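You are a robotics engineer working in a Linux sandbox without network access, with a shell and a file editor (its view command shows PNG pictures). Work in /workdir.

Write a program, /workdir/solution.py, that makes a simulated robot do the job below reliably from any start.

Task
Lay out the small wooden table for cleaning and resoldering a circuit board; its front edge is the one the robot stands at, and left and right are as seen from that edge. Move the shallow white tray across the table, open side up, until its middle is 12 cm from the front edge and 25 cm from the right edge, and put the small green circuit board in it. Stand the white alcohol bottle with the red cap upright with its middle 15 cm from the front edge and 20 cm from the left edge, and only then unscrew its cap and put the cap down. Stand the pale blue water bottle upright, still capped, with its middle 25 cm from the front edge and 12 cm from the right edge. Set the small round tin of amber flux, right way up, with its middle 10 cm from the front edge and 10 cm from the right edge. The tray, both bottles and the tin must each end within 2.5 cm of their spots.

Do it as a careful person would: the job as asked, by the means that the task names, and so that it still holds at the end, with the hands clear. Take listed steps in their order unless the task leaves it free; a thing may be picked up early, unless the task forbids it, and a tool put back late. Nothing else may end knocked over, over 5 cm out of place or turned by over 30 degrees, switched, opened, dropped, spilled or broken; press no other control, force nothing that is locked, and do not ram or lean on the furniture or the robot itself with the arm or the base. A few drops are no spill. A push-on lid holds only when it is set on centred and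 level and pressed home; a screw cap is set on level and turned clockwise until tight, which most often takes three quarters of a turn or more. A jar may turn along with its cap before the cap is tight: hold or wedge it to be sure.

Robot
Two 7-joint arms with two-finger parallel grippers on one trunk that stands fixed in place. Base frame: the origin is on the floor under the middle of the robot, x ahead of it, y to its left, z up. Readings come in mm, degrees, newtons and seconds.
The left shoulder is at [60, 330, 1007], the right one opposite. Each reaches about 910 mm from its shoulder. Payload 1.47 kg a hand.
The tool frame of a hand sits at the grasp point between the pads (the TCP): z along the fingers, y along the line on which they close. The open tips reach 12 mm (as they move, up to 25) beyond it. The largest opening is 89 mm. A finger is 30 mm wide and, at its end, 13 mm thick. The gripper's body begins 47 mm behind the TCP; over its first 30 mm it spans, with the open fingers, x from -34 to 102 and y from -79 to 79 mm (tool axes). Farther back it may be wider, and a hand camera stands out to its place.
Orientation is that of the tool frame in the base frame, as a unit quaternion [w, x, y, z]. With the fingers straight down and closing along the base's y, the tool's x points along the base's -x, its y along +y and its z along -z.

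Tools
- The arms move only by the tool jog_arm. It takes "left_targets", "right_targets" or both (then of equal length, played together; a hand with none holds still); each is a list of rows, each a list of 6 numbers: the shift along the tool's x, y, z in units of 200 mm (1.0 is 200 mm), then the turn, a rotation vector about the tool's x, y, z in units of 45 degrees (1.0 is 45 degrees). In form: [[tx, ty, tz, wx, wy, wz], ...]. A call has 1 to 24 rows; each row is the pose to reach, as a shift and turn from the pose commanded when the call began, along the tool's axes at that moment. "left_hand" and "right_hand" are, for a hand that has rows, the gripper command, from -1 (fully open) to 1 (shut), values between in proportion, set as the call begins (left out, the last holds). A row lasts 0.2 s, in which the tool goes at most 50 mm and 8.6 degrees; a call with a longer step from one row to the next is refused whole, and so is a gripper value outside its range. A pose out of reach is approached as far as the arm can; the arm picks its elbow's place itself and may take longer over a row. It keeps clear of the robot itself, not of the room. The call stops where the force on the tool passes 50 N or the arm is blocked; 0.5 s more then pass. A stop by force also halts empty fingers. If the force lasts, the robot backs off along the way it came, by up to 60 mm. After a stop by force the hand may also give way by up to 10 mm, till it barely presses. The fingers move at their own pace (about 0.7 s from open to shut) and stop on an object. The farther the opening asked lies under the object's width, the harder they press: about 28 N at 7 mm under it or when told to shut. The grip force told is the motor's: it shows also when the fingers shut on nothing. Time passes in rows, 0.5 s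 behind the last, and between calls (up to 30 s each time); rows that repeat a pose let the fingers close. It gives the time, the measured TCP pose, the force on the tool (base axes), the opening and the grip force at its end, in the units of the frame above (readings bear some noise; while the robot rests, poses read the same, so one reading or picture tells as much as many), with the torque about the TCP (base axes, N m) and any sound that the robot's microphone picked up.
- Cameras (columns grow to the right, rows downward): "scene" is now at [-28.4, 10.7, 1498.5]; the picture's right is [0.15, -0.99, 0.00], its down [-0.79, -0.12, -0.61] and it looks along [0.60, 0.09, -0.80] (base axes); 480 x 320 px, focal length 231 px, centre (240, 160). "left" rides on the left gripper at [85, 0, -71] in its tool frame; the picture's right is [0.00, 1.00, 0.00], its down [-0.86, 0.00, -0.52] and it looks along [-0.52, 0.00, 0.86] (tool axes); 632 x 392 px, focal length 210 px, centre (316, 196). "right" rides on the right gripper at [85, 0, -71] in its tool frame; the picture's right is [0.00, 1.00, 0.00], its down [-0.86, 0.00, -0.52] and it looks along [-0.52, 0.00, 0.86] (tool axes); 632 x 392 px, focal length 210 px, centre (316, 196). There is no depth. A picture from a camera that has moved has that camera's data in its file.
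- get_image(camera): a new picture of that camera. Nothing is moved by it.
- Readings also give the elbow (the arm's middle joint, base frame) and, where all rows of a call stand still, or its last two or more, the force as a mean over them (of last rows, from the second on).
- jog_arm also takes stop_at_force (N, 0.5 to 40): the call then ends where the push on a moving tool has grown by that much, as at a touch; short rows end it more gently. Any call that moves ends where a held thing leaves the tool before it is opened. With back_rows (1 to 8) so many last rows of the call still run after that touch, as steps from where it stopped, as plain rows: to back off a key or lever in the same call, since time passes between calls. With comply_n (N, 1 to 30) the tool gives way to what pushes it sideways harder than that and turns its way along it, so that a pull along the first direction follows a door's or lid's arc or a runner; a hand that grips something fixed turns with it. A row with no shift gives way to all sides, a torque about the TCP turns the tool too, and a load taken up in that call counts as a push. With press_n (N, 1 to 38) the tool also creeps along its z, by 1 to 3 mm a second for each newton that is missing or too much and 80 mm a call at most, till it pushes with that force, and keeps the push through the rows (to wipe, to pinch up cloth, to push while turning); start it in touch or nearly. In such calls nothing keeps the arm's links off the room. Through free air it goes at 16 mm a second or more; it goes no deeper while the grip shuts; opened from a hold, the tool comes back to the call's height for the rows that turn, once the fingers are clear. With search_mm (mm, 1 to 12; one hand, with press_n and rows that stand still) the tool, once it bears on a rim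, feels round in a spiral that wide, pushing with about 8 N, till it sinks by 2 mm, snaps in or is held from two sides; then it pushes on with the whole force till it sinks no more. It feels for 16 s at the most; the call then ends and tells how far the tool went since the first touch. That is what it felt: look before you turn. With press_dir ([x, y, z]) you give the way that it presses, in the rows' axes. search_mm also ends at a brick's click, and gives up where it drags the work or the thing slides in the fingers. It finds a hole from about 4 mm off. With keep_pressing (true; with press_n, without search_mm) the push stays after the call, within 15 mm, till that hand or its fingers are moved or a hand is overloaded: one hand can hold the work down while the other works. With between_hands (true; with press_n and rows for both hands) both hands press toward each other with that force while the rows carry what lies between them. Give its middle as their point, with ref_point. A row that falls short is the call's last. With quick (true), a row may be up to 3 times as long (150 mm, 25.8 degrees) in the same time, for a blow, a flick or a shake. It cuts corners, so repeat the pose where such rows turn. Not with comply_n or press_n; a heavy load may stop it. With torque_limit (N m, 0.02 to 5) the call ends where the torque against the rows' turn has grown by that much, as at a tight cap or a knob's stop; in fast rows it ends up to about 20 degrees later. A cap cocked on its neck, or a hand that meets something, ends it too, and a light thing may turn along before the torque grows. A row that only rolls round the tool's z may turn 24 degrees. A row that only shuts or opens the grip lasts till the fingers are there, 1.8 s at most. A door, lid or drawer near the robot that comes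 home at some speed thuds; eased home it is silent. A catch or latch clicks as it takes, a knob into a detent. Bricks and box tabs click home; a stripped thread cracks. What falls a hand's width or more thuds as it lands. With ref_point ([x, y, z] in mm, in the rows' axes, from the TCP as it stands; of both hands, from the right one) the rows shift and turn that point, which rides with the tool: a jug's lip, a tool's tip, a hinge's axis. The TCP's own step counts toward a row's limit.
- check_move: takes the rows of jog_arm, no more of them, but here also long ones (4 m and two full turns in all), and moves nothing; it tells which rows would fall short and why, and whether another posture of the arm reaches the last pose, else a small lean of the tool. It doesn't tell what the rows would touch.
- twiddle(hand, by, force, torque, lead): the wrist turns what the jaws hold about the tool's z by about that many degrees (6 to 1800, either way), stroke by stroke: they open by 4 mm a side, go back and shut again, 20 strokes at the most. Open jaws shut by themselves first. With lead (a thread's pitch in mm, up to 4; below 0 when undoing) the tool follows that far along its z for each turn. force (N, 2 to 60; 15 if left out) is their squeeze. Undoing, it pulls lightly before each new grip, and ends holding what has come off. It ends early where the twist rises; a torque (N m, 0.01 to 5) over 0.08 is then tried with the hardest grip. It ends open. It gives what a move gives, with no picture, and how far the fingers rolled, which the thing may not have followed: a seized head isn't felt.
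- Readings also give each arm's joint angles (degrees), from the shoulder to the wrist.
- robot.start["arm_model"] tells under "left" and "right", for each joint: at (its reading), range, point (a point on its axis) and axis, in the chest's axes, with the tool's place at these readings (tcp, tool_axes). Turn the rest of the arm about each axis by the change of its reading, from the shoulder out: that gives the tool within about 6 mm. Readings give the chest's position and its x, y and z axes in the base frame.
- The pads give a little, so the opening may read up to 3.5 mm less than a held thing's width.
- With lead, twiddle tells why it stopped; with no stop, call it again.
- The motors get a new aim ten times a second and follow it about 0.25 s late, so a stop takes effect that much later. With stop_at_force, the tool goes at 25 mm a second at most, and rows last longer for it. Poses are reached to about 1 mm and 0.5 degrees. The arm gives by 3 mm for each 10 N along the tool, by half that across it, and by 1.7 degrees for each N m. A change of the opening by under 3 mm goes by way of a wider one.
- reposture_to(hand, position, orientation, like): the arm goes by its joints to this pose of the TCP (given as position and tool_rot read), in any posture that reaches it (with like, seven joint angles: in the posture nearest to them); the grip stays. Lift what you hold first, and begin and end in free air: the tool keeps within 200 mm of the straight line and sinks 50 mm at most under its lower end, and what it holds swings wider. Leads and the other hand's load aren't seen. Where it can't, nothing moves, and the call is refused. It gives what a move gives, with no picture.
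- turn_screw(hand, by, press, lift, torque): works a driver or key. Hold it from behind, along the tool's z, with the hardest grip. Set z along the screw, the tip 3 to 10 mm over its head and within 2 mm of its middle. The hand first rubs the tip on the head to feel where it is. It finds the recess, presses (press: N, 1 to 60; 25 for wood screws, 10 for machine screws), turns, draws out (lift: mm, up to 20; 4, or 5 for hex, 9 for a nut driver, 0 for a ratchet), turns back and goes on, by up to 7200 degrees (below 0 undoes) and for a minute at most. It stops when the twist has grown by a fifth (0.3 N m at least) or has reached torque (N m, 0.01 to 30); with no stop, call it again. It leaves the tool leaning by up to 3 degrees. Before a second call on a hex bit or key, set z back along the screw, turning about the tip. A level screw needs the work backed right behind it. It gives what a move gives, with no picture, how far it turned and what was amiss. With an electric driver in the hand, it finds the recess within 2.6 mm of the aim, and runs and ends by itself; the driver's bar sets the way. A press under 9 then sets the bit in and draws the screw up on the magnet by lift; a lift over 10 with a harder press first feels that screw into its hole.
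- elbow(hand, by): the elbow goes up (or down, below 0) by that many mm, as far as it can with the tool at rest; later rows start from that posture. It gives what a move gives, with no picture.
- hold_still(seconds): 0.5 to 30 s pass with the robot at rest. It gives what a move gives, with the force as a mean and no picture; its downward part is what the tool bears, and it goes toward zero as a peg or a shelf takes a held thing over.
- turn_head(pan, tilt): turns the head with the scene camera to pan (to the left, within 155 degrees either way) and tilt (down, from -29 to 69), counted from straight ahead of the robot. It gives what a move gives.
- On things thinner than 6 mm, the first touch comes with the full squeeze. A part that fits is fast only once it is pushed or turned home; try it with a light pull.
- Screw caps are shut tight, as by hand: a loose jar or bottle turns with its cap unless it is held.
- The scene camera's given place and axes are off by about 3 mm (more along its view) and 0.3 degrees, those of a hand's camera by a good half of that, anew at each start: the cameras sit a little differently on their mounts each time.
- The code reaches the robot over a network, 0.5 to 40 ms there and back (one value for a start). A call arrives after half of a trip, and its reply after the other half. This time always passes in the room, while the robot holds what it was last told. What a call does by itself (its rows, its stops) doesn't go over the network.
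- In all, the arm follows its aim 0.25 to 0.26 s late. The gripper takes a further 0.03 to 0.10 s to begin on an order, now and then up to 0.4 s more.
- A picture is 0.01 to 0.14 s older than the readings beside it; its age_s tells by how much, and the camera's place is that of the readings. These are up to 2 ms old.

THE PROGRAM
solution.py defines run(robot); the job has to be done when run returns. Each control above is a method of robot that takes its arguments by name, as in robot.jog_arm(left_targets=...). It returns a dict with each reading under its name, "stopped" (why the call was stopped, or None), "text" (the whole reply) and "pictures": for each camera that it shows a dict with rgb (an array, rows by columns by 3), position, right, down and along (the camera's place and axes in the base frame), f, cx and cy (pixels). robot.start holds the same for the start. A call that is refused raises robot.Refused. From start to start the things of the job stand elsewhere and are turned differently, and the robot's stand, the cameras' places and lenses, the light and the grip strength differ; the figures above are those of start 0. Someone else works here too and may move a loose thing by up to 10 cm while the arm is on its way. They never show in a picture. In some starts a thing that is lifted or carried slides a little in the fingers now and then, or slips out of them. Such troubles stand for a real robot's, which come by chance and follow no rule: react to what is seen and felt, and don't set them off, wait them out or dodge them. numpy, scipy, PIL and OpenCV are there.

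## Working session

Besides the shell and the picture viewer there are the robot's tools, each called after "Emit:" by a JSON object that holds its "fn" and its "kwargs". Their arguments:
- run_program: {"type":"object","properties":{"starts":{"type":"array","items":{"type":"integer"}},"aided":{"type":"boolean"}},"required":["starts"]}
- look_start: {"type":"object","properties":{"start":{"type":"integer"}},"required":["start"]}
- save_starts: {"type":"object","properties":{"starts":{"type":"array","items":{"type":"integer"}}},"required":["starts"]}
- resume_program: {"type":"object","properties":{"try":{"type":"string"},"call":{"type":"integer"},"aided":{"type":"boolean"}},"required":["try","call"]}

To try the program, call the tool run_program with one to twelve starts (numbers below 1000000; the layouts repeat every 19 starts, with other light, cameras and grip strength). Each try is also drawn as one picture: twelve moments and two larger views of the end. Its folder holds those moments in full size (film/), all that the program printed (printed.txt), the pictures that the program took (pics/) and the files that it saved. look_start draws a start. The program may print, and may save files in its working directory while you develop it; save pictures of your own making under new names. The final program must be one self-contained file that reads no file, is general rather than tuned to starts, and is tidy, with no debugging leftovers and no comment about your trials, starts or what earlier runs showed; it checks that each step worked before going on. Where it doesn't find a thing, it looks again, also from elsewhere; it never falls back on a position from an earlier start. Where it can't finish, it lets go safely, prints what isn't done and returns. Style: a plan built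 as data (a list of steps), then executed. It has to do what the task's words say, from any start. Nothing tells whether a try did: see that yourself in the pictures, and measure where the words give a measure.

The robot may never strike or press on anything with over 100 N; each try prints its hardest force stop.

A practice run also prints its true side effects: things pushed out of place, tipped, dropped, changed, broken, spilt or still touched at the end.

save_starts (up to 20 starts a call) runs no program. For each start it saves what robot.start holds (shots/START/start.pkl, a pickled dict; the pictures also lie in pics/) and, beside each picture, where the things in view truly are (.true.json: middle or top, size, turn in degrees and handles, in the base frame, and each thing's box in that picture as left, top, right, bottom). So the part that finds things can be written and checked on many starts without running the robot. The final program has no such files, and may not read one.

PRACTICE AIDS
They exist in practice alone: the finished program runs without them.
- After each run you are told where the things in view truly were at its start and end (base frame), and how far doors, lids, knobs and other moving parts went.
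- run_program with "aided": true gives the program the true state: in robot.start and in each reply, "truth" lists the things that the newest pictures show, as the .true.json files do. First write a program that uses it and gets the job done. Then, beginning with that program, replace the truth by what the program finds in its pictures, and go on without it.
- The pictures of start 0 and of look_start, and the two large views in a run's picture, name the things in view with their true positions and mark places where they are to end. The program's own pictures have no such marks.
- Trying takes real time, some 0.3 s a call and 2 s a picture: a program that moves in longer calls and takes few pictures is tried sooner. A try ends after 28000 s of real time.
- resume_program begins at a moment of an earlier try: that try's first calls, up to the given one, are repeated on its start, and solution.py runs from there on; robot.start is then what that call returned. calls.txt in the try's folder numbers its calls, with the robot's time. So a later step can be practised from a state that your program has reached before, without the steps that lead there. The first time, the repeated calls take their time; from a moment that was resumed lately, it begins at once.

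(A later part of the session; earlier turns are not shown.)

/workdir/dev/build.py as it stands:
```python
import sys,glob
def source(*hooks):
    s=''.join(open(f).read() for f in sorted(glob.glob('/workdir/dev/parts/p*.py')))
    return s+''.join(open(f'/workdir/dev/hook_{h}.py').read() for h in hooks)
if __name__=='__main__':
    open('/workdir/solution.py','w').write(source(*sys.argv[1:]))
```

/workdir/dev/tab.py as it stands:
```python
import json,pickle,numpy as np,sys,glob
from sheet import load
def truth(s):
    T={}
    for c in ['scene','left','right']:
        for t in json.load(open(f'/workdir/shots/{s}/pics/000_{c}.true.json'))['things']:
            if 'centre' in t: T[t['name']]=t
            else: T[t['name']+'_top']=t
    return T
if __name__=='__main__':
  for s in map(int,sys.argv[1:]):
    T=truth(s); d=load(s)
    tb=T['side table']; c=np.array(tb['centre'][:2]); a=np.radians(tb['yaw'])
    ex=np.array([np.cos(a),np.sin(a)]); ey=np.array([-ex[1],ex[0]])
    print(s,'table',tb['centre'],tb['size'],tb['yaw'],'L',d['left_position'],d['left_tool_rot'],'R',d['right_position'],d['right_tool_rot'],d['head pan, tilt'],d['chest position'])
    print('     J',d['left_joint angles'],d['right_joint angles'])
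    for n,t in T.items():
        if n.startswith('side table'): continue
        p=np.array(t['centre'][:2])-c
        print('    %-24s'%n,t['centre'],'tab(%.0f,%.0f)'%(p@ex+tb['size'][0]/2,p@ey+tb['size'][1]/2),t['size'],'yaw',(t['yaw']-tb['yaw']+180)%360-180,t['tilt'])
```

```bash
cd /workdir; cat dev/parts/p5_plan.py
```

```text
# ---------------------------------------------------------------- planning the arms' ways

STANDOFF = 60
STROKE = 130
SWIVELS = (0, 50, -50, 100, -100)


@dataclass(frozen=True)
class Approach:
    """A hold, and the pose and posture over the table from which the hand comes down to it."""
    hold: Hold
    hover: np.ndarray
    posture: np.ndarray


class Roadmap:
    """A grid of places over the table and of azimuths of the hand, with the cheapest way from each to a goal."""
    STEP, TURN, COST_PER_MM = 20, 15, 0.08

    def __init__(self, table, goal, azimuth):
        self.table, self.goal = table, goal
        uv = table.to_own(goal)
        self.lines = [at + self.STEP * np.arange(-((at - 15) // self.STEP), (size - 15 - at) // self.STEP + 1)
                      for at, size in zip(uv, TABLE_SIZE)]
        self.places = table.to_base(np.stack(np.meshgrid(*self.lines, indexing="ij"), -1))
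        self.azimuths = azimuth + np.arange(0, 360, self.TURN)
        self.nodes = np.arange(self.places[..., 0].size * len(self.azimuths)).reshape(*self.places.shape[:2], -1)
        self.costs = self.next = None

    def around(self, xy, azimuth):
        """The nodes next to a place and an azimuth, and how far each is from them."""
        gaps = [np.abs(line - at) for line, at in zip(self.lines, self.table.to_own(xy))]
        gaps.append(np.abs(wrap(self.azimuths - azimuth)))
        near = [np.argsort(gap)[:2] for gap in gaps]
        spans = np.meshgrid(*(gap[some] for gap, some in zip(gaps, near)), indexing="ij")
        return self.nodes[np.ix_(*near)].ravel(), np.linalg.norm(spans, axis=0).ravel()

    def solve(self, tolls, prices):
        """Works the ways out from the extra cost per mm at each node and that of ending at each azimuth."""
        tolls, sink = tolls.ravel(), self.nodes.size
        ends = self.nodes.reshape(-1, len(self.azimuths))[self.around(self.goal, 0)[0][0] // len(self.azimuths)]
        edges = [(np.full_like(ends, sink), ends, 1 + prices / self.COST_PER_MM)]
        padded = np.pad(self.nodes, ((1, 1), (1, 1), (0, 0)), constant_values=-1)
        for move in product((-1, 0, 1), repeat=3):
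            there = np.roll(padded, move, (0, 1, 2))[1:-1, 1:-1].ravel()
            here = np.flatnonzero(there >= 0)
            length = np.linalg.norm(np.multiply(move, (self.STEP, self.STEP, self.TURN))) + 0.1
            edges.append((here, there[here], length * (1 + tolls[here] + tolls[there[here]])))
        here, there, cost = map(np.concatenate, zip(*edges))
        usable = np.isfinite(cost)
        graph = csr_matrix((cost[usable], (here[usable], there[usable])), shape=(sink + 1, sink + 1))
        self.costs, self.next = dijkstra(graph, indices=sink, return_predecessors=True)

    def entry(self, xy, azimuth):
        nodes, gaps = self.around(xy, azimuth)
        costs = self.costs[nodes] + 2 * gaps
        return nodes[costs.argmin()], costs.min()

    def cost(self, xy, azimuth):
        """What the way from here costs over a free straight one."""
        return (self.entry(xy, azimuth)[1] - distance(xy, self.goal)) * self.COST_PER_MM

    def way(self, xy, azimuth):
        """Rows of (x, y, azimuth) along the smoothed way from here to the goal, or None."""
        node, cost = self.entry(xy, azimuth)
        if np.isinf(cost):
            return None
        rows = [(*xy, azimuth)]
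        while node != self.nodes.size:
            i, j, k = np.unravel_index(node, self.nodes.shape)
            rows.append((*self.places[i, j], rows[-1][2] + wrap(self.azimuths[k] - rows[-1][2])))
            node = self.next[node]
        rows = np.pad(rows, ((4, 4), (0, 0)), "reflect", reflect_type="odd")
        return gaussian_filter1d(rows, 1.0, axis=0)[4:-4]


class Planner:
    """Finds holds and ways that keep hands, arms and loads off everything else."""

    def __init__(self, arms, scene):
        self.arms, self.scene = arms, scene
        self.failed = []

    def room(self, side, path, opening, blocks, other):
        """For each posture, how much room is to spare; `other` are the balls of the other arm."""
        table = self.scene.table
        balls = np.array([self.arms[side].balls(joints, opening) for joints in path])
        return np.minimum.reduce([clearance(balls, blocks + table.walls()),
                                  clearance(balls[:, FINGER_BALLS:], [table.block(TOP + 4)]),
                                  clearance(balls[:, :-2], ROBOT_TRUNK),
                                  gap_between(balls, other) - 10])

    def jog(self, side, joints, corners, opening, blocks, other):
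        """The posture after a jog through the corners, or None if it can't be done freely."""
        path = self.arms[side].follow(joints, subdivide(corners))
        if path is not None and self.room(side, path, opening, blocks, other).min() > 0:
            return path[-1]
        return None

    def climb(self, side, joints, pose, opening, blocks, other):
        """The corners of a way back from a thing and up over the bottles, and the posture there."""
        back = backed_off(pose, STANDOFF)
        balls = hand_at(back, opening)
        rise = max(CEILING + 22 - (balls[:, 2] - balls[:, 3]).min(), 0)
        inward = heading(bearing(self.arms[side].shoulder - back[:3]))
        for slant in (0, 50, 100, -50):
            hover = shifted(back, rise * UP + slant * inward)
            posture = self.jog(side, joints, [pose, back, hover], opening, blocks, other)
            if posture is not None:
                return [back, hover], posture
        return None

    def approaches(self, hold, place, blocks, other, swivels=SWIVELS):
        """The ways down to a hold, with the elbow in one place after another."""
        pose = hold.pose(place)
        for swivel in swivels:
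            joints = self.arms[hold.side].posture(pose, swivel)
            way = joints is not None and self.climb(hold.side, joints, pose, hold.opening, blocks, other)
            if way:
                yield Approach(hold, way[0][-1], way[1])

    def reach(self, hold, place, joints, pose, blocks, other):
        """The posture at a hold when the hand comes from this pose, or None."""
        target = hold.pose(place)
        corners = [facing(pose, target[3]), backed_off(target, STANDOFF), target]
        return self.jog(hold.side, joints, corners, hold.opening, blocks, other)

    def holds(self, grip, place, blocks, sides=SIDES):
        """The holds for which the hand has room at a place, each with its cost, the cheapest first."""
        found = []
        for side, lean, shift in product(sides, grip.leans, grip.shifts):
            for turn, width, cost in grip.spans:
                hold = Hold(side, grip, turn, width, lean, shift)
                if self.failed.count(hold) < 2 and (grip.floor or self.tips_on_table(hold, place)):
                    cost += 0.6 * abs(lean - grip.leans[0]) + 10 * (lean < 0) + 0.6 * abs(shift)
                    found.append((hold, cost + 25 * self.failed.count(hold)))
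        costs = self.awkwardness([(hold, place) for hold, _ in found], blocks)
        return sorted(((hold, cost + more) for (hold, cost), more in zip(found, costs) if np.isfinite(more)),
                      key=lambda pair: pair[1])

    def tips_on_table(self, hold, place):
        across = heading(place.yaw + hold.turn + 90)[:2] * (hold.opening / 2 + 2)
        return self.scene.table.inset(np.array([place.xy + across, place.xy - across])).min() > 0

    def awkwardness(self, cases, blocks):
        """A cost for each (hold, place): infinite where the open hand has no room or the arm no reach."""
        costs = np.full(len(cases), np.inf)
        poses = np.array([hold.pose(place) for hold, place in cases])
        for side, opening in {(hold.side, hold.opening) for hold, _ in cases}:
            some = np.flatnonzero([(hold.side, hold.opening) == (side, opening) for hold, _ in cases])
            spare = clearance(hand_at(poses[some], opening), blocks + self.scene.table.walls())
            costs[some] = np.where(spare > 0, self.arms[side].strain(poses[some]) + 1.5 * np.clip(14 - spare, 0, None),
                                   np.inf)
        return costs

    def roadmap(self, name, hold, goal, without):
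        """The cheapest ways from all over the table to the goal, for a thing in this hold."""
        scene, kind = self.scene, self.scene.kinds[name]
        blocks, beside_goal = scene.blocks(*without), scene.blocks(*without, *goal.inside)
        wanted = goal.yaw + 90 - hold.turn if goal.inside else scene.places[name].yaw
        roads = Roadmap(scene.table, goal.xy, wanted + hold.turn)
        ends = [replace(goal, yaw=azimuth - hold.turn) for azimuth in roads.azimuths]
        offsets = np.array([hold.pose(Place(np.zeros(2), end.yaw, hold.grip.lift)) for end in ends])
        soles = np.array([kind.underside(Place(np.zeros(2), end.yaw)) for end in ends])
        poses = np.pad(roads.places, ((0, 0), (0, 0), (0, 3)))[:, :, None] + offsets
        shadows = np.pad(roads.places, ((0, 0), (0, 0), (0, 2)))[:, :, None, None] + soles
        spare = np.minimum(clearance(hand_at(poses, hold.width)[..., FINGER_BALLS - 6:, :], blocks),
                           clearance(shadows + (0, 0, hold.grip.lift, 0), blocks))
        hazard = np.clip(12 - clearance(shadows, beside_goal), 0, 20)
        hazard += np.clip(kind.reach + 10 - scene.table.inset(roads.places), 0, None)[..., None]
        tolls = (0.05 * hazard * (4 if kind.is_tall else 1) + 0.05 * np.clip(15 - spare, 0, None)
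                 + 0.01 * self.arms[hold.side].strain(poses))
        tolls[spare < 0] = np.inf
        askew = np.abs(wrap(roads.azimuths - roads.azimuths[0], 180))
        prices = self.awkwardness([(hold, end) for end in ends], beside_goal)
        prices += np.where(askew > 1, np.inf if goal.inside else 0 if kind.is_round else askew, 0)
        prices[clearance(soles + (*goal.xy, 0, 0), beside_goal) < 0] = np.inf
        roads.solve(tolls, prices)
        return roads

    def carry(self, name, hold, roads, goal, joints, without, other):
        """The poses of a way along the roadmap that the whole arm can go, or None."""
        start = self.scene.places[name]
        blocks, beside_goal = self.scene.blocks(*without), self.scene.blocks(*without, *goal.inside)
        way = roads.way(start.xy, start.yaw + hold.turn)
        if way is None:
            return None
        poses = [hold.pose(Place(np.array([x, y]), azimuth - hold.turn, hold.grip.lift)) for x, y, azimuth in way]
        end = raised(poses[-1], goal.lift - hold.grip.lift)
        over = self.jog(hold.side, joints, [hold.pose(start), *poses], hold.width, blocks, other)
        down = None if over is None else self.jog(hold.side, over, [poses[-1], end], hold.width, beside_goal, other)
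        return poses if down is not None and self.climb(hold.side, down, end, hold.opening, beside_goal, other) else None

    def transfer(self, name, goal, idle, ignoring=(), tries=30):
        """The best approach for taking a thing to a goal, or None; `idle` are the balls of the resting arms."""
        kind, start = self.scene.kinds[name], self.scene.places[name]
        without = self.scene.riders(name) + ignoring
        blocks, maps, best, least = self.scene.blocks(*without), {}, None, np.inf
        for hold, cost in self.holds(kind.grip, start, blocks):
            if cost + 12 > least or not tries:
                break
            family = replace(hold, turn=0)
            if family not in maps:
                maps[family] = self.roadmap(name, hold, goal, without)
            cost += maps[family].cost(start.xy, start.yaw + hold.turn)
            if cost + 5 >= least:
                continue
            tries, other = tries - 1, idle[OTHER[hold.side]]
            for way in islice(self.approaches(hold, start, blocks, other), 3):
                joints = self.reach(hold, start, way.posture, way.hover, blocks, other)
                if joints is not None and self.carry(name, hold, maps[family], goal, joints, without, other):
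                    best, least = way, cost
                    break
        return best

    def steadyings(self, place, blocks, idle, sides):
        """Approaches to a bottle's body with the balls of the arm there, those with the wrist well bent first."""
        holds, others = [hold for hold, _ in self.holds(BY_THE_BODY, place, blocks, sides)[:40]], []
        for swivel, hold in product(SWIVELS, holds):
            other = idle[OTHER[hold.side]]
            for way in self.approaches(hold, place, blocks, other, [swivel]):
                joints = self.reach(hold, place, way.posture, way.hover, blocks, other)
                if joints is not None and way.posture[5] > 30:
                    yield way, self.arms[hold.side].balls(joints, hold.width)
                elif joints is not None:
                    others.append((way, self.arms[hold.side].balls(joints, hold.width)))
        yield from others

    def unscrewing(self, name, idle, ignoring=()):
        """The approaches of the hand that steadies a bottle and of the one that turns its cap, or None."""
        place, blocks = self.scene.places[name], self.scene.blocks(name, *ignoring)
        turns = {side: sorted((hold for hold, _ in self.holds(ON_THE_CAP, place, blocks, [side])),
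                              key=lambda hold: abs(self.arms[side].twist(hold.pose(place)) + STROKE / 2))
                 for side in SIDES}
        stroke = np.outer(np.arange(-20, STROKE + 30, 20), (0, 0, 0, 1, 0))
        for way, balls in self.steadyings(place, blocks, idle, [side for side in SIDES if turns[OTHER[side]]]):
            for hold in turns[OTHER[way.hold.side]][:4]:
                if gap_between(hand_at(hold.pose(place) + stroke, hold.opening), balls).min() > 10:
                    for second in self.approaches(hold, place, blocks, balls):
                        return way, second
        return None

    def cap_way(self, hold, joints, pose, spots, other):
        """A spot for the cap just lifted off its bottle and the corners of the way there, or None."""
        blocks = self.scene.blocks("cap")
        inward = -np.sign(self.arms[hold.side].twist(pose))
        for spot, turn in product(islice(spots, 25), (0, 45 * inward, 90 * inward, -45 * inward, 135 * inward)):
            end = replace(hold, turn=pose[3] + turn).pose(spot)
            corners = [pose, raised(end, pose[2] - end[2]), raised(end, hold.grip.lift), end]
            down = self.jog(hold.side, joints, corners, hold.width, blocks, other)
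            if down is not None and self.climb(hold.side, down, end, hold.opening, blocks, other):
                return spot, corners[1:3]
        return None

    def free_spots(self, name, keep_clear):
        """Spots with room for a thing and a hand, the nearest first and none close to another."""
        scene, reach = self.scene, self.scene.kinds[name].reach
        spots = scene.table.grid(20, reach + 45).reshape(-1, 2)
        balls = np.pad(spots, ((0, 0), (0, 2)))[:, None] + (0, 0, TOP, reach)
        room = clearance(balls, scene.blocks(*scene.riders(name)) + keep_clear)
        costs = np.linalg.norm(spots - scene.places[name].xy, axis=1) + 5 * np.clip(65 - room, 0, None)
        chosen = []
        for spot in spots[room > 20][np.argsort(costs[room > 20])]:
            if all(distance(spot, other) > 55 for other in chosen):
                chosen.append(spot)
                yield Place(spot)

    def route(self, side, start, end, opening, other):
        """Postures through which the arm gets from one to another above the bottles, or None."""
        arm, ceiling = self.arms[side], [self.scene.table.block(CEILING)]
        least = min(self.room(side, [start, end], opening, ceiling, other).min() - 2, 0)

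        def lack(vias):
            stops = [start, *vias, end]
            path = np.vstack([np.linspace(a, b, int(np.abs(b - a).max() / 5) + 2) for a, b in zip(stops, stops[1:])])
            sags = [TOP + 150 - arm.forward(joints)[0][2] for joints in path[::3]]
            return np.linalg.norm(np.clip([*(least - self.room(side, path, opening, ceiling, other)), *sags], 0, None))

        chance = np.random.default_rng(0)
        for count, rounds in ((0, 0), (1, 120), (2, 250)):
            straight = vias = np.linspace(start, end, count + 2)[1:-1]
            lacking = lack(vias)
            for _ in range(rounds if lacking else 0):
                others = vias + 0.15 * (straight - vias) + chance.normal(0, 7, vias.shape)
                others = np.clip(others, arm.range[:, 0] + 12, arm.range[:, 1] - 12)
                if (less := lack(others)) < lacking:
                    vias, lacking = others, less
                if not lacking:
                    break
            if not lacking:
                return [*vias, end]
        return None

    def rest_pose(self, side):
        """Beside the table, out of the other arm's way, with the camera on the table."""
        shoulder, outward = self.arms[side].shoulder, 1 if side == "left" else -1
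        toward = bearing(self.scene.table.middle - shoulder[:2])
        return np.array([*(shoulder + 330 * heading(toward + 55 * outward))[:2], TOP + 400, toward + 10 * outward, 35])

    def lookout(self, side, swing=0):
        """High over the table, with the camera looking down on all of it."""
        shoulder = self.arms[side].shoulder
        toward = bearing(self.scene.table.middle - shoulder[:2]) + swing
        radius = np.clip(distance(self.scene.table.middle, shoulder) - 70, 400, 600)
        return np.array([*(shoulder + radius * heading(toward))[:2], TOP + 380, toward, 35])
```

```bash
cd /workdir; sed -n 1,300p dev/parts/p6_job.py
```

```text
# ---------------------------------------------------------------- driving the robot

class Setback(Exception):
    """Something went otherwise than planned; the table has to be looked at anew."""


def quaternion(axes):
    x, y, z, w = Rotation.from_matrix(axes).as_quat()
    return [float(w), float(x), float(y), float(z)]


class Body:
    """The robot's controls and its newest readings."""

    def __init__(self, robot):
        self.robot, self.now = robot, robot.start
        self.arms = {side: Arm(robot.start, side) for side in SIDES}

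    def call(self, control, **arguments):
        try:
            self.now = getattr(self.robot, control)(**arguments)
        except self.robot.Refused as refusal:
            raise Setback(f"{control} was refused: {refusal}") from refusal
        return self.now

    def picture(self, camera):
        return self.robot.get_image(camera=camera)["pictures"][camera]

    def frame(self, side):
        w, x, y, z = self.now[f"{side}_tool_rot"]
        return np.array(self.now[f"{side}_position"], float), Rotation.from_quat([x, y, z, w]).as_matrix()

    def pose(self, side):
        position, axes = self.frame(side)
        azimuth = bearing(axes[:, 1]) + 90
        return np.array([*position, azimuth, np.degrees(np.arctan2(axes[:, 2] @ heading(azimuth), -axes[2, 2]))])

    def joints(self, side):
        return np.array(self.now[f"{side}_joint angles"], float)

    def opening(self, side):
        return float(np.clip(self.now[f"{side}_gripper_width"], 0, FULL_OPENING))

    def balls(self, side):
        links = self.arms[side].balls(self.joints(side), self.opening(side))
        hand = placed(hand_balls(self.opening(side)), *self.frame(side))
        return np.vstack([hand, links[len(hand):]])

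    def screens(self):
        """Balls over all parts of the robot that may get in a camera's way."""
        palm = np.array([(22, y, -56, 10) for y in range(-48, 49, 8)], float)
        parts = []
        for side, arm in self.arms.items():
            balls = self.balls(side)
            parts += [balls, placed(palm, *self.frame(side)), np.linspace(balls[-1], [*arm.shoulder, 80], 4)]
        return np.vstack(parts)

    def is_holding(self, side, width):
        return abs(self.opening(side) - width) < 4.5 and self.now[f"{side}_grasp_force"] > 1.2

    def jog(self, side, corners, step, **options):
        """Goes along the corners; tells why it was stopped, if it was."""
        poses = subdivide([facing(self.pose(side), corners[0][3]), *corners], step, 7)
        for first in range(0, len(poses), 24):
            position, axes = self.frame(side)
            some = poses[first:first + 24]
            turns = Rotation.from_matrix(axes.T @ tool_axes(some)).as_rotvec(degrees=True)
            rows = np.hstack([(some[:, :3] - position) @ axes / 200, turns / 45])
            stopped = self.call("jog_arm", **{f"{side}_targets": rows.tolist()}, **options)["stopped"]
            if stopped:
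                return stopped
            if np.linalg.norm(self.frame(side)[0] - some[-1, :3]) > 20:
                raise Setback(f"the {side} arm fell short")
        return None

    def move(self, side, corners, step=35, precision=8.0):
        """Goes along the corners through free air, and makes up for what it ends off the last one."""
        for way in (corners, corners[-1:]):
            stopped = self.jog(side, way, step)
            if stopped:
                raise Setback(f"the {side} arm was {stopped}")
            if np.linalg.norm(self.frame(side)[0] - corners[-1][:3]) < precision:
                break

    def feel(self, side, pose, force=3):
        """Goes slowly to a pose; tells whether something stopped it on the way."""
        return bool(self.jog(side, [pose], 20, stop_at_force=force))

    def grip(self, side, opening, rows=1, **options):
        command = float(np.clip(1 - 2 * opening / FULL_OPENING, -1, 1))
        self.call("jog_arm", **{f"{side}_targets": [[0.0] * 6] * rows, f"{side}_hand": command}, **options)

    def scrape(self, side, opening):
        """Closes the fingers while their tips slide on the table."""
        press = {"press_n": 4, "press_dir": (-UP @ self.frame(side)[1]).tolist()}
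        self.call("jog_arm", **{f"{side}_targets": [[0.0] * 6] * 3}, **press)
        self.grip(side, opening, rows=5, **press)

    def swing(self, side, posture, pose=None, splits=2):
        """Goes by the joints to a posture, in halves if the whole way is refused; tells whether it got into it."""
        position, axes = self.arms[side].forward(posture)[:2] if pose is None else (pose[:3], tool_axes(pose))
        try:
            stopped = self.call("reposture_to", hand=side, position=position.tolist(), orientation=quaternion(axes),
                                like=posture.tolist())["stopped"]
        except Setback:
            if not splits:
                raise
            self.swing(side, (self.joints(side) + posture) / 2, None, splits - 1)
            return self.swing(side, posture, pose, splits - 1)
        if stopped:
            raise Setback(f"the {side} arm was {stopped}")
        return np.abs(self.joints(side) - posture).max() < 25


# ---------------------------------------------------------------- doing the work

CAMERAS = ("scene", "left", "right")
TOLERANCE = 12


class Worker:
    """The skills that the steps of the plan are made of."""

    def __init__(self, robot, goals):
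        self.body = Body(robot)
        self.goals = goals
        self.seen = set()
        views = self.first_views()
        self.settle_on(views)
        self.visit(self.sides()[0], self.planner.lookout(self.sides()[0]))
        closer = self.views(*CAMERAS)
        self.settle_on(views + closer)
        observe(views, self.scene, overview=True)
        self.seen = observe(closer, self.scene, overview=True)

    def spot(self, name):
        return self.scene.table.to_base(self.goals[name])

    def sides(self):
        """The arm that is nearer to the work first."""
        return sorted(SIDES, key=lambda side: distance(self.body.arms[side].shoulder, self.spot("tray")))

    # ---- looking

    def first_views(self):
        """Pictures that show the table; the head looks round if those of the start don't."""
        body = self.body
        views = [View(picture, body.screens()) for picture in body.robot.start["pictures"].values()]
        for pan in (0, -45, 45, -90, 90):
            if find_table(views):
                break
            body.call("turn_head", pan=pan, tilt=50)
            views = [View(body.picture("scene"), body.screens())]
        return views

    def settle_on(self, views):
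        table = find_table(views)
        if table is None:
            raise Setback("the table is not to be seen")
        self.scene = Scene(table)
        self.planner = Planner(self.body.arms, self.scene)

    def views(self, *cameras):
        return [View(self.body.picture(camera), self.body.screens(), self.scene.table) for camera in cameras]

    def look(self, *cameras, overview=False):
        """Tells which things these cameras show now."""
        shown = observe(self.views(*cameras), self.scene, overview)
        self.seen |= shown
        return shown

    def survey(self, names):
        """Looks over the table from one lookout after another; tells whether the things named were seen."""
        for side, swing in product(self.sides(), (0, 18, -18)):
            try:
                self.visit(side, self.planner.lookout(side, swing))
            except Setback as setback:
                print(f"looking round: {setback}")
            self.look(*CAMERAS, overview=True)
            if self.knows(names):
                return True
        return False

    def knows(self, names):
        """Whether the things named were seen since they were last disturbed, and all others at some time."""
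        return names <= self.seen and KINDS.keys() - {"cap"} <= self.scene.places.keys()

    def sight(self, name, *cameras):
        """Looks, and makes sure that a thing is still as it was where the hand is headed."""
        before, kind = self.scene.places[name], self.scene.kinds[name]
        is_shown = name in self.look(*cameras) and self.scene.kinds[name] is kind
        after = self.scene.places[name]
        if not is_shown or distance(before.xy, after.xy) > 15 or abs(before.yaw - after.yaw) > 20:
            raise Setback(f"the {name} is not where it was")

    # ---- getting about

    def withdraw(self, side):
        """Takes the hand back from whatever it is at and up over the bottles."""
        body = self.body
        pose, hand = body.pose(side), placed(hand_balls(body.opening(side)), *body.frame(side))
        if (hand[:, 2] - hand[:, 3]).min() < CEILING + 5:
            blocks = [block for block in self.scene.blocks() if clearance(hand, [block]) > 2]
            way = self.planner.climb(side, body.joints(side), pose, body.opening(side), blocks, body.balls(OTHER[side]))
            back = backed_off(pose, STANDOFF)
            body.move(side, way[0] if way else [back, raised(back, max(CEILING + 60 - back[2], 0))], step=30)

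    def travel(self, side, posture, pose):
        body = self.body
        if posture is None:
            raise Setback(f"the {side} arm can't reach there")
        if np.abs(body.joints(side) - posture).max() < 4:
            return
        self.withdraw(side)
        for _ in range(3):
            stops = self.planner.route(side, body.joints(side), posture, body.opening(side), body.balls(OTHER[side]))
            if stops is None:
                break
            if all(body.swing(side, via) for via in stops[:-1]):
                body.swing(side, posture, pose)
                return
        raise Setback(f"there is no free way for the {side} arm")

    def is_resting(self, side):
        return np.linalg.norm((self.body.pose(side) - self.planner.rest_pose(side))[:3]) < 15

    def rest(self, side):
        if not self.is_resting(side):
            pose = self.planner.rest_pose(side)
            self.travel(side, self.body.arms[side].posture(pose), pose)

    def visit(self, side, pose):
        self.rest(OTHER[side])
        self.travel(side, self.body.arms[side].posture(pose), pose)

    def resting(self):
        """The balls of each arm at its rest."""
        return {side: arm.balls(arm.posture(self.planner.rest_pose(side)), FULL_OPENING)
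                for side, arm in self.body.arms.items()}

    # ---- taking and letting go

    def come_near(self, name, way):
        """Brings the open hand close to a thing, looking as it goes; gives the posture it will hold it in."""
        body, hold, side = self.body, way.hold, way.hold.side
        self.travel(side, way.posture, way.hover)
        body.grip(side, hold.opening)
        self.aim(name, hold, OTHER[side], "scene", side)
        body.move(side, [backed_off(hold.pose(self.scene.places[name]), STANDOFF)])
        return self.aim(name, hold, "scene", side)

    def aim(self, name, hold, *cameras):
        """Looks at a thing, and gives the posture in which the hand will get to it from where it is."""
        body, scene, side = self.body, self.scene, hold.side
        self.sight(name, *cameras)
        joints = self.planner.reach(hold, scene.places[name], body.joints(side), body.pose(side),
                                    scene.blocks(*scene.riders(name)), body.balls(OTHER[side]))
        if joints is None:
            self.planner.failed.append(hold)
            raise Setback(f"there is no room to take the {name}")
        return joints

    def close_in(self, name, hold):
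        """Brings the open fingers round a thing, after a last look and gently over the last stretch."""
        body, side, gap = self.body, hold.side, 45 if hold.grip is BY_THE_BODY else 22
        body.move(side, [backed_off(hold.pose(self.scene.places[name]), gap)], step=20)
        self.aim(name, hold, "scene", side)
        target = hold.pose(self.scene.places[name])
        if distance(body.pose(side), backed_off(target, gap)) > 2.5:
            body.move(side, [backed_off(target, gap)], step=20, precision=2.5)
        touched = body.feel(side, backed_off(target, -8 if hold.grip.floor == 0 else 0))
        if touched and body.pose(side)[2] - target[2] > 3 or np.linalg.norm((body.pose(side) - target)[:2]) > 6:
            self.planner.failed.append(hold)
            raise Setback(f"the fingers met something on their way to the {name}")

    def take(self, name, hold):
        self.close_in(name, hold)
        close = self.body.scrape if hold.grip.floor == 0 else self.body.grip
        close(hold.side, hold.width - hold.grip.squeeze)
        if not self.body.is_holding(hold.side, hold.width):
            self.planner.failed.append(hold)
            raise Setback(f"the fingers did not get the {name}")

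    def bear(self, name, hold, corners, step):
        """Carries a thing along the corners, and makes sure that it is still held."""
        self.body.move(hold.side, corners, step, precision=3)
        if not self.body.is_holding(hold.side, hold.width):
            raise Setback(f"the {name} slipped out of the fingers")

    def let_go(self, hold):
        """Sets down whatever is held, opens the fingers and takes the hand away."""
        body, side = self.body, hold.side
        pose, standing = body.pose(side), hold.pose(Place(np.zeros(2)))[2]
        if abs(body.opening(side) - hold.width) < 4.5 and pose[2] > standing + 4:
            body.feel(side, raised(pose, standing - 5 - pose[2]))
        opening = min(hold.opening, hold.width + 20)
        if body.opening(side) < opening - 3:
            body.grip(side, opening)
        self.withdraw(side)
```

```bash
cd /workdir; sed -n 300,600p dev/parts/p6_job.py
```

```text
    # ---- whole actions

    def transfer(self, name, way, goal):
        """Picks a thing up, carries it low over the table and sets it down at the goal."""
        body, scene, hold, side = self.body, self.scene, way.hold, way.hold.side
        self.rest(OTHER[side])
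        try:
            joints = self.come_near(name, way)
            if distance(scene.places[name].xy, goal.xy) < TOLERANCE:
                return
            riders = scene.riders(name)
            roads = self.planner.roadmap(name, hold, goal, riders)
            poses = self.planner.carry(name, hold, roads, goal, joints, riders, body.balls(OTHER[side]))
            if poses is None:
                self.planner.failed.append(hold)
                raise Setback(f"there is no free way for the {name}")
            self.take(name, hold)
            self.carry(name, hold, poses, goal)
        finally:
            scene.places.update({thing: replace(place, lift=0.0) for thing, place in scene.places.items()})
            self.let_go(hold)
        self.seen -= set(riders)
        self.look("scene", side)

    def carry(self, name, hold, poses, goal):
        """Takes the thing held along the poses to its goal, and back again if it can't be put there after all."""
        scene, kind = self.scene, self.scene.kinds[name]
        step = 16 if kind.is_tall else 24
        way = [poses[0], *resample(poses, step - 1, 6.5)]
        self.bear(name, hold, way[:1], step=10)
        self.bear(name, hold, way[1:], step)
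        start = {rider: scene.places[rider] for rider in scene.riders(name)}
        turn = 0.0 if kind.is_round else poses[-1][3] - poses[0][3]
        for rider, place in start.items():
            scene.places[rider] = Place(goal.xy + turned(place.xy - start[name].xy, turn), place.yaw + turn, hold.grip.lift)
        if not self.line_up(name, hold, goal):
            self.bear(name, hold, way[-2::-1], step)
            scene.places.update(start)
            raise Setback(f"the place for the {name} is not as it was")

    def line_up(self, name, hold, goal):
        """Sees how the thing sits in the fingers and brings it right over its goal; tells whether that is free."""
        scene = self.scene
        self.look("scene", hold.side)
        held, turn = scene.places[name], 0.0
        blocks = scene.blocks(*scene.riders(name), *goal.inside)
        if goal.inside:
            goal = scene.places[goal.inside[0]]
            turn = wrap(goal.yaw - held.yaw, 90)
        end = Place(goal.xy, held.yaw + turn, doubt=held.doubt + 1)
        if distance(held.xy, end.xy) > 30 or clearance(scene.kinds[name].underside(end), blocks) < -10:
            return False
        if distance(held.xy, end.xy) > 2.5 or abs(turn) > 3:
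            self.bear(name, hold, [shifted(self.body.pose(hold.side), [*(end.xy - held.xy), 0, turn])], step=10)
        scene.places[name] = end
        return True

    def unscrew(self, name, steadying, turning):
        """One hand steadies the bottle while the other takes its cap off and puts that down."""
        hold = turning.hold
        self.rest(hold.side)
        try:
            self.come_near(name, steadying)
            self.take(name, steadying.hold)
            try:
                self.come_near(name, turning)
                self.close_in(name, hold)
                self.scene.note_cap(name, is_on=False)
                self.twist_off(hold)
                hold = replace(hold, grip=CAP_IN_HAND)
                self.put_cap_down(name, hold)
            finally:
                self.let_go(hold)
                self.rest(hold.side)
        finally:
            self.let_go(steadying.hold)
        self.seen -= {name, "cap"}
        self.look(*CAMERAS)

    def twist_off(self, hold):
        """Turns the cap by as much as the wrist can at ease, again and again, until it lifts off."""
        body, side = self.body, hold.side
        start = body.pose(side)
        for squeeze in (30, 30, 30, 40, 50, 60, 60, 60, 60):
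            firmly = {"torque": 2} if squeeze > 40 else {}
            body.call("twiddle", hand=side, by=-STROKE, force=squeeze, lead=-3, **firmly)
            if body.is_holding(side, hold.width):
                if not body.feel(side, raised(body.pose(side), 25), force=6):
                    return
                body.grip(side, hold.opening)
            body.move(side, [raised(start, body.pose(side)[2] - start[2])])
        raise Setback("the cap did not come off")

    def put_cap_down(self, name, hold):
        body, scene, side = self.body, self.scene, hold.side
        scene.places["cap"] = scene.places[name]
        way = self.planner.cap_way(hold, body.joints(side), body.pose(side), self.spare_spots("cap"),
                                   body.balls(OTHER[side]))
        if way is None:
            raise Setback("there is no room for the cap")
        scene.places["cap"] = way[0]
        self.bear("cap", hold, way[1], step=30)

    def spare_spots(self, name, *keep_clear):
        """Free spots for a thing that leave every other thing's goal free, and the places given."""
        goals = [prism(self.spot(other), 3000, radius=KINDS[other].reach) for other in self.goals if other != name]
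        return self.planner.free_spots(name, goals + [prism(xy, 3000, radius=70) for xy in keep_clear])

    def set_aside(self, name, *keep_clear):
        """Moves a thing to a spare spot; tells whether there was a way to."""
        idle = self.resting()
        for spot in islice(self.spare_spots(name, *keep_clear), 8):
            way = self.planner.transfer(name, spot, idle, tries=8)
            if way:
                self.transfer(name, way, spot)
                return True
        return False

    def make_room(self, name, goal, is_possible):
        """Moves aside a thing without which the work on the one named is possible."""
        places, ends = self.scene.places, (self.scene.places[name].xy, goal)
        others = [other for other in places
                  if other not in self.scene.riders(name) and self.scene.kinds[other] is not OPEN_BOTTLE]
        others.sort(key=lambda other: min(distance(places[other].xy, end) for end in ends))
        return any(is_possible(self.scene.riders(other)) and self.set_aside(other, *ends) for other in others)

    def bring(self, name, goal):
        """Takes a thing to its goal or, where that can't be done at once, a step toward it."""
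        idle = self.resting()
        way = self.planner.transfer(name, goal, idle)
        if way:
            self.transfer(name, way, goal)
        elif not (self.make_room(name, goal.xy, lambda gone: self.planner.transfer(name, goal, idle, gone, tries=10))
                  or self.set_aside(name, self.scene.places[name].xy)):
            raise Setback(f"there is no way to move the {name}")

    def uncap(self, name):
        idle = self.resting()
        ways = self.planner.unscrewing(name, idle)
        if ways:
            self.unscrew(name, *ways)
        elif not self.make_room(name, self.scene.places[name].xy,
                                lambda gone: self.planner.unscrewing(name, idle, gone)):
            raise Setback(f"there is no way to hold the {name}")

    def stand_back(self):
        """Looks at everything anew, takes both hands away, and looks once more."""
        self.seen = set()
        self.survey(KINDS.keys())
        for side in SIDES:
            self.rest(side)
        self.look(*CAMERAS)


# ---------------------------------------------------------------- the plan

@dataclass(frozen=True)
class SetOut:
    """A thing is to stand with its middle so far from the table's left and front edges."""
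    name: str
    from_left: float
    from_front: float

    @property
    def things(self):
        return {self.name}

    def __str__(self):
        return f"set the {self.name} on its spot"

    def is_done(self, worker):
        return distance(worker.scene.places[self.name].xy, worker.spot(self.name)) < TOLERANCE

    def attempt(self, worker):
        worker.bring(self.name, Place(worker.spot(self.name)))


@dataclass(frozen=True)
class PutInTray:
    name: str

    @property
    def things(self):
        return {self.name, "tray"}

    def __str__(self):
        return f"put the {self.name} in the tray"

    def is_done(self, worker):
        return worker.scene.board_in_tray()

    def attempt(self, worker):
        worker.bring(self.name, replace(worker.scene.places["tray"], lift=TRAY_FLOOR, inside=("tray",)))


@dataclass(frozen=True)
class Uncap:
    name: str

    @property
    def things(self):
        return {self.name, "cap"}

    def __str__(self):
        return f"unscrew the cap of the {self.name} and put it down"

    def is_done(self, worker):
        return worker.scene.kinds[self.name] is OPEN_BOTTLE

    def attempt(self, worker):
        worker.uncap(self.name)


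@dataclass(frozen=True)
class StandBack:
    things = frozenset()

    def __str__(self):
        return "take the hands clear"

    def is_done(self, worker):
        return all(worker.is_resting(side) for side in SIDES)

    def attempt(self, worker):
        worker.stand_back()


PLAN = [
    SetOut("tray", from_left=TABLE_SIZE[0] - 250, from_front=120),
    PutInTray("board"),
    SetOut("alcohol bottle", from_left=200, from_front=150),
    Uncap("alcohol bottle"),
    SetOut("water bottle", from_left=TABLE_SIZE[0] - 120, from_front=250),
    SetOut("tin", from_left=TABLE_SIZE[0] - 100, from_front=100),
    StandBack(),
]
ATTEMPTS = 10


def undone(worker):
    """The steps that are not seen to be done."""
    return [step for step in PLAN if not (step.things <= worker.seen and step.is_done(worker))]


def next_step(worker, attempts):
    """The first step to be done, passing over those that were given up and those that build on them."""
    stuck = set()
    for step in undone(worker):
        if attempts[step] < ATTEMPTS and not stuck & step.things:
            return step
        stuck |= step.things
    return None


def execute(worker):
    attempts = Counter()
    while step := next_step(worker, attempts):
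        if step.things and not worker.knows(step.things):
            if not worker.survey(step.things):
                print(f"{step}: not everything is to be seen")
                attempts[step] += ATTEMPTS // 2
            continue
        attempts[step] += 1
        try:
            step.attempt(worker)
        except Setback as setback:
            print(f"{step}: {setback}")
            worker.seen = set()


def run(robot):
    goals = {step.name: (step.from_left, step.from_front) for step in PLAN if isinstance(step, SetOut)}
    try:
        worker = Worker(robot, goals)
    except Setback as setback:
        print(f"nothing is done: {setback}")
        return
    execute(worker)
    for step in undone(worker):
        print(f"not done: {step}")
    if not undone(worker):
        print("the table is laid out")
```

```bash
cd /workdir; cat dev/mock.py; cat dev/hook_trace.py; cat dev/ends.py; cat dev/stats.py
```

```text
"""kinematic mock of the robot, to try the planner"""
import sys,time,io,contextlib; sys.path.insert(0,'/workdir/dev')
import numpy as np
from build import source
from sheet import load
from tab import truth
G={}; exec(compile(source('oracle','trace'),'/workdir/view/built.py','exec'),G); open('/workdir/view/built.py','w').write(source('oracle','trace'))
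from scipy.spatial.transform import Rotation as Rot
class Refused(Exception): pass
W={'parts tray':[75],'bare logic board':[60,42],'flux tin':[50],'alcohol bottle':[35,69,26],'distilled water bottle':[35],'lid':[35]}
class Mock:
    Refused=Refused
    def __init__(s,n,things=None,table=None,mover=None):
        st=load(n); T=truth(n); s.arms={h:G['Arm'](st,h) for h in G['SIDES']}
        s.q={h:np.array(st[h+'_joint angles'],float) for h in G['SIDES']}; s.w={h:88.9 for h in s.q}; s.g={h:0 for h in s.q}; s.held={h:None for h in s.q}; s.t=0
        s.table=table or T['side table']; s.th={k:dict(c=np.array(T[k]['centre'],float),yaw=T[k]['yaw']) for k in W if k!='lid'} if things is None else things
        s.mover=mover
        s.start={**st,**s.reply(),'truth':s.truth()}; s.start['arm_model']=st['arm_model']
    sigma=0; rng=np.random.default_rng(0)
    def noise(s): return s.rng.normal(0,s.sigma,2)
    def truth(s): return [s.table]+[dict(name=k,centre=list(v['c']),yaw=v['yaw']) for k,v in s.th.items()]
    def reply(s,stopped=None):
        r={'stopped':stopped,'text':'','t':s.t}
        for h in s.q:
            p,R=s.arms[h].forward(s.q[h])[:2]
            r.update({h+'_position':list(p),h+'_tool_rot':G['quaternion'](R),h+'_joint angles':list(s.q[h]),h+'_gripper_width':s.w[h],h+'_grasp_force':s.g[h],h+'_force':0})
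        return r
    def get_image(s,camera): return {'truth':s.truth()}
    def setq(s,h,q):
        p0,R0=s.arms[h].forward(s.q[h])[:2]; p,R=s.arms[h].forward(q)[:2]; s.q[h]=q
        for k in s.held[h] or []:
            t=s.th[k]; D=R@R0.T; t['c']=p+D@(t['c']-p0); t['yaw']+=np.degrees(np.arctan2(D[1,0],D[0,0]))
    def jog_arm(s,**k):
        h='left' if 'left_targets' in k else 'right'; rows=np.array(k[h+'_targets']); p,R=s.arms[h].forward(s.q[h])[:2]
        d=np.diff(np.vstack([np.zeros(6),rows]),axis=0)
        assert len(rows)<=24 and np.linalg.norm(d[:,:3],axis=1).max()*200<=50
        if h+'_hand' in k:
            w=(1-k[h+'_hand'])/2*88.9
            if w>s.w[h]: s.held[h]=None; s.g[h]=0; s.w[h]=w
            else:
                s.w[h]=w
                tip=p+R[:,2]*15
                for n,t in s.th.items():
                    ws=[x for x in W[n] if w<x<w+12.5]
                    if ws and np.hypot(*(t['c']-tip)[:2])<40 and (tip[2]>800)==('bottle' in n):
                        s.w[h]=ws[0]; s.g[h]=20; s.held[h]=[n]+(['bare logic board'] if n=='parts tray' and np.hypot(*(t['c']-s.th['bare logic board']['c'])[:2])<20 else [])
        last=np.zeros(6)
        for row in rows:
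            for f in (0.5,1):
                x=last+(row-last)*f; X=R@Rot.from_rotvec(x[3:]*45,degrees=True).as_matrix(); P=p+R@x[:3]*200
                q=s.arms[h].solve(s.q[h],P,X,20)
                if q is None: print('   MOCK: out of envelope'); return s.reply()
                s.setq(h,q)
            s.t+=max(0.2,np.linalg.norm((row-last)[:3])*200/25 if 'stop_at_force' in k else 0); last=row
        s.t+=0.5
        if s.mover: s.mover(s,h)
        return s.reply()
    def reposture_to(s,hand,position,orientation,like):
        s.t+=1+np.abs(s.q[hand]-like).max()/60; s.q[hand]=np.array(like)
        if s.mover: s.mover(s,hand)
        return s.reply()
    def twiddle(s,hand,**k):
        p,R=s.arms[hand].forward(s.q[hand])[:2]; q=s.q[hand]
        for a in range(0,131,10):
            q2=s.arms[hand].solve(q,p+[0,0,9*a/130],R@Rot.from_euler('z',-a,degrees=True).as_matrix(),20)
            if q2 is None: break
            q=q2
        s.q[hand]=q; s.th['lid']=dict(c=s.th['alcohol bottle']['c']+[0,0,90],yaw=0); s.held[hand]=['lid']; s.w[hand]=35; s.g[hand]=25; s.t+=30
        return s.reply()
def play(m,verbose=False):
    out=io.StringIO(); t=time.time()
    with contextlib.redirect_stdout(sys.stdout if verbose else out): G['run'](m)
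    return out.getvalue(),time.time()-t
if __name__=='__main__':
    v='-v' in sys.argv
    for n in [int(a) for a in sys.argv[1:] if a!='-v'] or range(19):
        m=Mock(n); o,t=play(m,v)
        print('== start',n,'sim %.0f s, cpu %.0f s, repostures %d'%(m.t,t,o.count('reposture')))
        for l in o.split('\n'):
            if l and not l.startswith(('  ','SURVEY')) or 'MOCK' in l: print('   ',l)


# ======== development hooks: tracing
import time as _time, pickle as _pickle, builtins as _b
np.set_printoptions(precision=1, suppress=True, linewidth=170)
_W = []; LOG = []; _OUT = []; _SHOTS = []
_NAMES = {"parts tray": "tray", "bare logic board": "board", "flux tin": "tin", "alcohol bottle": "alcohol bottle", "distilled water bottle": "water bottle"}
def note(*a):
    if _OUT: _b.print(*a, file=_OUT[0], flush=True)
    else: _b.print(*a)
def print(*a):
    if _OUT: note(*a)
    _b.print(*a)
def _tab(p):
    if not _W or not hasattr(_W[0], "scene"): return np.round(p)
    T = _W[0].scene.table
    return np.round(np.r_[turned(p[:2] - T.middle, -T.yaw) + TABLE_SIZE / 2, p[2] - TOP, wrap(p[3] - T.yaw), p[4]], 1)
_call = Body.call
def _traced(self, control, **k):
    t0 = _time.time()
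    side = k.get("hand") or ("left" if "left_targets" in k else "right")
    try:
        r = _call(self, control, **k)
    except Setback as e:
        note("   !!", control, side, e); raise
    opts = {a: (round(b, 2) if isinstance(b, float) else b) for a, b in k.items() if a in ("stop_at_force", "press_n", "left_hand", "right_hand", "force")}
    extra = [l for l in r["text"].split("\n") if not l.startswith(("left_", "right_", "chest", "head ", "t:", "left joints", "right joints"))]
    if control == "reposture_to": opts = "dq=%.1f" % np.abs(self.joints(side) - k["like"]).max()
    note("  %6.1f %-9s %s %s J%s w%.1f g%.1f F%s %s %s" % (r["t"], control[:9], side[0].upper(), _tab(self.pose(side)), np.round(self.joints(side)).astype(int).tolist(),
          self.opening(side), r[side + "_grasp_force"], r[side + "_force"], opts or "", " | ".join(extra)[:110]))
    return r
Body.call = _traced
def _picture(self, camera):
    r = self.robot.get_image(camera=camera); p = r["pictures"][camera]
    _SHOTS.append((camera, {**{k: v for k, v in p.items() if k != "rgb"}, "png": cv2.imencode(".png", np.ascontiguousarray(p["rgb"]))[1]}, r.get("truth", [])))
    return p
Body.picture = _picture
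_observe = observe
def observe(views, scene, overview):
    lifts = {n: p.lift for n, p in scene.places.items()}; before = dict(scene.places); t0 = _time.process_time()
    seen = _observe(views, scene, overview)
    if _OUT:
        shots = _SHOTS[:] if not (len(LOG) == 0 and not before) else []
        truth = {_NAMES[t["name"]]: t for c, p, ts in shots for t in ts if t["name"] in _NAMES and "centre" in t}
        def one(n):
            p = scene.places.get(n)
            if p is None or n not in seen: return n[:3] + " -"
            s = "%s %s d%.0f" % (n[:3], scene.table.to_own(p.xy).round().astype(int).tolist(), p.doubt) + ("=" if p is before.get(n) else "")
            if n in truth: s += " e%.0f" % distance(p.xy, truth[n]["centre"])
            return s
        note("   look#%d" % len(LOG), "".join(c[0] for c, _, _ in shots), "|", " | ".join(one(n) for n in KINDS), "| clutter", len(scene.clutter), "cpu %.1f" % (_time.process_time() - t0))
        if shots:
            LOG.append(dict(pics={c: p for c, p, _ in shots}, truth={c: t for c, _, t in shots}, overview=overview, lifts=lifts, before={n: (p.xy, p.yaw, p.lift, p.doubt) for n, p in before.items()},
                            after={n: (p.xy, p.yaw, p.lift, p.doubt) for n, p in scene.places.items()}, seen=seen, clutter=scene.clutter, table=(scene.table.middle, scene.table.yaw),
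                            now={k: v for k, v in _W[0].body.now.items() if k not in ("pictures", "truth", "text", "arm_model")},
                            open=scene.kinds["alcohol bottle"] is OPEN_BOTTLE))
            _SHOTS.clear()
    return seen
def _wrap(cls, name):
    f = getattr(cls, name)
    def g(self, *a, **k):
        if not _W: _W.append(self)
        def show(x):
            if isinstance(x, Approach): h = x.hold; return "%s turn%.0f w%.0f lean%.0f shift%.0f" % (h.side, h.turn, h.width, h.lean, h.shift)
            if isinstance(x, Place): return str(_tab(np.r_[x.xy, TOP + x.lift, x.yaw, 0])[:4])
            return str(x)
        if name != "first_views": note(name.upper(), *[show(x) for x in a], "cpu %.1f" % _time.process_time())
        return f(self, *a, **k)
    setattr(cls, name, g)
for _n in ("first_views", "transfer", "unscrew", "survey", "set_aside"): _wrap(Worker, _n)
_run = run
def run(robot):
    _W.clear(); LOG.clear(); _SHOTS.clear()
    if type(robot).__name__ != "Mock": _OUT[:] = [open("trace.txt", "w")]
    try:
        _run(robot)
    finally:
        if LOG:
            _pickle.dump(dict(log=LOG, start={k: v for k, v in robot.start.items()}), open("looks.pkl", "wb"))
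import sys,glob,cv2,numpy as np,os
ims=[]
for d in sorted(glob.glob(f'/workdir/runs/{sys.argv[1]}_*')):
    f=sorted(glob.glob(d+'/pics/*_scene.png'))[-1]
    im=cv2.imread(f); h,w=im.shape[:2]
    import json
    c=json.load(open(f[:-4]+'.json'))
    hsv=cv2.cvtColor(im,cv2.COLOR_BGR2HSV); m=((hsv[...,0]>5)&(hsv[...,0]<22)&(hsv[...,1]>90)&(hsv[...,2]>70)).astype(np.uint8)
    n,l,st,ce=cv2.connectedComponentsWithStats(cv2.morphologyEx(m,cv2.MORPH_CLOSE,np.ones((7,7))))
    k=1+np.argmax(st[1:,4]); x,y=ce[k]
    x0=int(np.clip(x-105,0,w-210)); y0=int(np.clip(y-85,0,h-160))
    im=cv2.resize(im[y0:y0+160,x0:x0+210],None,fx=2,fy=2,interpolation=cv2.INTER_CUBIC)
    cv2.putText(im,os.path.basename(d),(4,16),0,0.6,(0,255,255),2); ims.append(im)
while len(ims)%4: ims.append(ims[0]*0)
cv2.imwrite('/workdir/view/ends.png',np.vstack([np.hstack(ims[i:i+4]) for i in range(0,len(ims),4)]))
from data import *
def proj(p,X):
    d=X-p['position']; z=d@p['along']; return np.stack([d@p['right']/z*p['f']+p['cx']-.5,d@p['down']/z*p['f']+p['cy']-.5],-1),z
S={}
crops={k:[] for k in ('tin','board','open','red','blue','tray')}
rng=np.random.default_rng(0)
for d in RUNS:
    body,table,D=load(d)
    for e in D['log']:
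        body.now=e['now']; balls=np.vstack([body.balls(s) for s in G['SIDES']])
        for c,p in decode(e).items():
            im=np.log(cv2.GaussianBlur(p['rgb'].astype(np.float32),(0,0),0.7)+4); F=np.dstack([im[...,0]-im[...,1],im[...,1]-im[...,2],im[...,1]])
            bot=[(*e['known'][n]['centre'][:2],z,r) for n in('alcohol bottle','water bottle') for z,r in((790,40),(820,40),(850,40),(880,40),(920,22))]
            def samp(X,extra=True):
                B=np.vstack([balls,bot]) if extra else balls
                ray=X-p['position']; L=np.linalg.norm(ray,axis=1); u=ray/L[:,None]; q=B[:,:3]-p['position']; t=u@q.T
                hid=((t>25)&(t<L[:,None])&((q**2).sum(1)-t**2<(B[:,3]+4)**2)&(np.linalg.norm(q,axis=1)>B[:,3]+8)).any(1)
                uv,z=proj(p,X); ok=~hid&(z>30)&(uv>1).all(1)&(uv[:,0]<F.shape[1]-2)&(uv[:,1]<F.shape[0]-2)
                uv=np.round(uv[ok]).astype(int); return F[uv[:,1],uv[:,0]]
            g=table.grid(10,20).reshape(-1,2); w=samp(np.c_[g,np.full(len(g),760)])
            w=w[(abs(w[:,0]-.38)<.2)&(abs(w[:,1]-.48)<.25)]
            if len(w)<20: continue
            med=np.median(w,0); S.setdefault('woodmed',[]).append(med[None]); F-=med
            S.setdefault('wood',[]).append(w[rng.choice(len(w),30)]-med)
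            def disc(n,r0,r1,z):
                a=rng.uniform(0,6.28,30); r=rng.uniform(r0,r1,30); c0=e['known'][n]['centre']; lift=e['known'][n]['foot_top_z'][0]
                return np.c_[c0[0]+r*np.cos(a),c0[1]+r*np.sin(a),np.full(30,lift+z)]
            def rect(n,h,z,band):
                k=e['known'][n]; q=rng.uniform(-1,1,(200,2)); q=q[np.abs(q).max(1)>band][:30]*h
                return np.c_[np.array(k['centre'][:2])+G['turned'](q,k['yaw']),np.full(len(q),k['foot_top_z'][0]+z)]
            if c=='scene': pre='s_'
            else: pre=''
            for key,X,ex in (('tin',disc('tin',0,19,13),True),('blue',disc('water bottle',0,13,175),False),('bluebody',disc('water bottle',22,30,140),False),
                          ('open' if e['open'] else 'red',disc('alcohol bottle',0,8 if e['open'] else 13,173),False),('shoulder',disc('alcohol bottle',24,31,135),False),
                          ('tray',rect('tray',(51,33),12,.75),True),('board',rect('board',(28,19),2,.78),True),('pads',rect('board',(18,12),2,0),True)):
                v=samp(X,ex); S.setdefault(pre+key,[]).append(v)
                if key in crops and len(v)>22 and c!='scene':
                    uv,z=proj(p,X.mean(0)); r=int({'tray':80,'open':60}.get(key,45)*p['f']/z)+1
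                    cr=cv2.getRectSubPix(p['rgb'],(2*r,2*r),tuple(map(float,uv))); crops[key].append((np.median(v,0),cv2.resize(cr,(110,110))))
S={k:np.vstack(v) for k,v in S.items()}
for k,v in sorted(S.items()):
    print('%-11s %6d'%(k,len(v)),*[nm+str(np.round(np.percentile(x,[2,15,50,85,98]),2).tolist()) for nm,x in(('a',v[:,0]),('b',v[:,1]),('L',v[:,2]))])
rows=[]
for k,key in (('tin',lambda m:m[1]),('board',lambda m:-m[2]),('red',lambda m:m[0]-m[1]),('blue',lambda m:-m[1]),('tray',lambda m:m[2]),('open',lambda m:m[2])):
    c=sorted(crops[k],key=lambda x:key(x[0])); idx=[0,1,2,3,5,7,10,14,20,len(c)//4,len(c)//2,3*len(c)//4,-6,-3,-1]
    rows.append(np.hstack([c[min(i,len(c)-1)][1] for i in idx]))
cv2.imwrite('/workdir/view/a.png',np.vstack(rows)[:,:,::-1])
```

```bash
cd /workdir; python3 dev/build.py trace; python3 -c "import ast;ast.parse(open('solution.py').read())"
```

```text
(no output)
```

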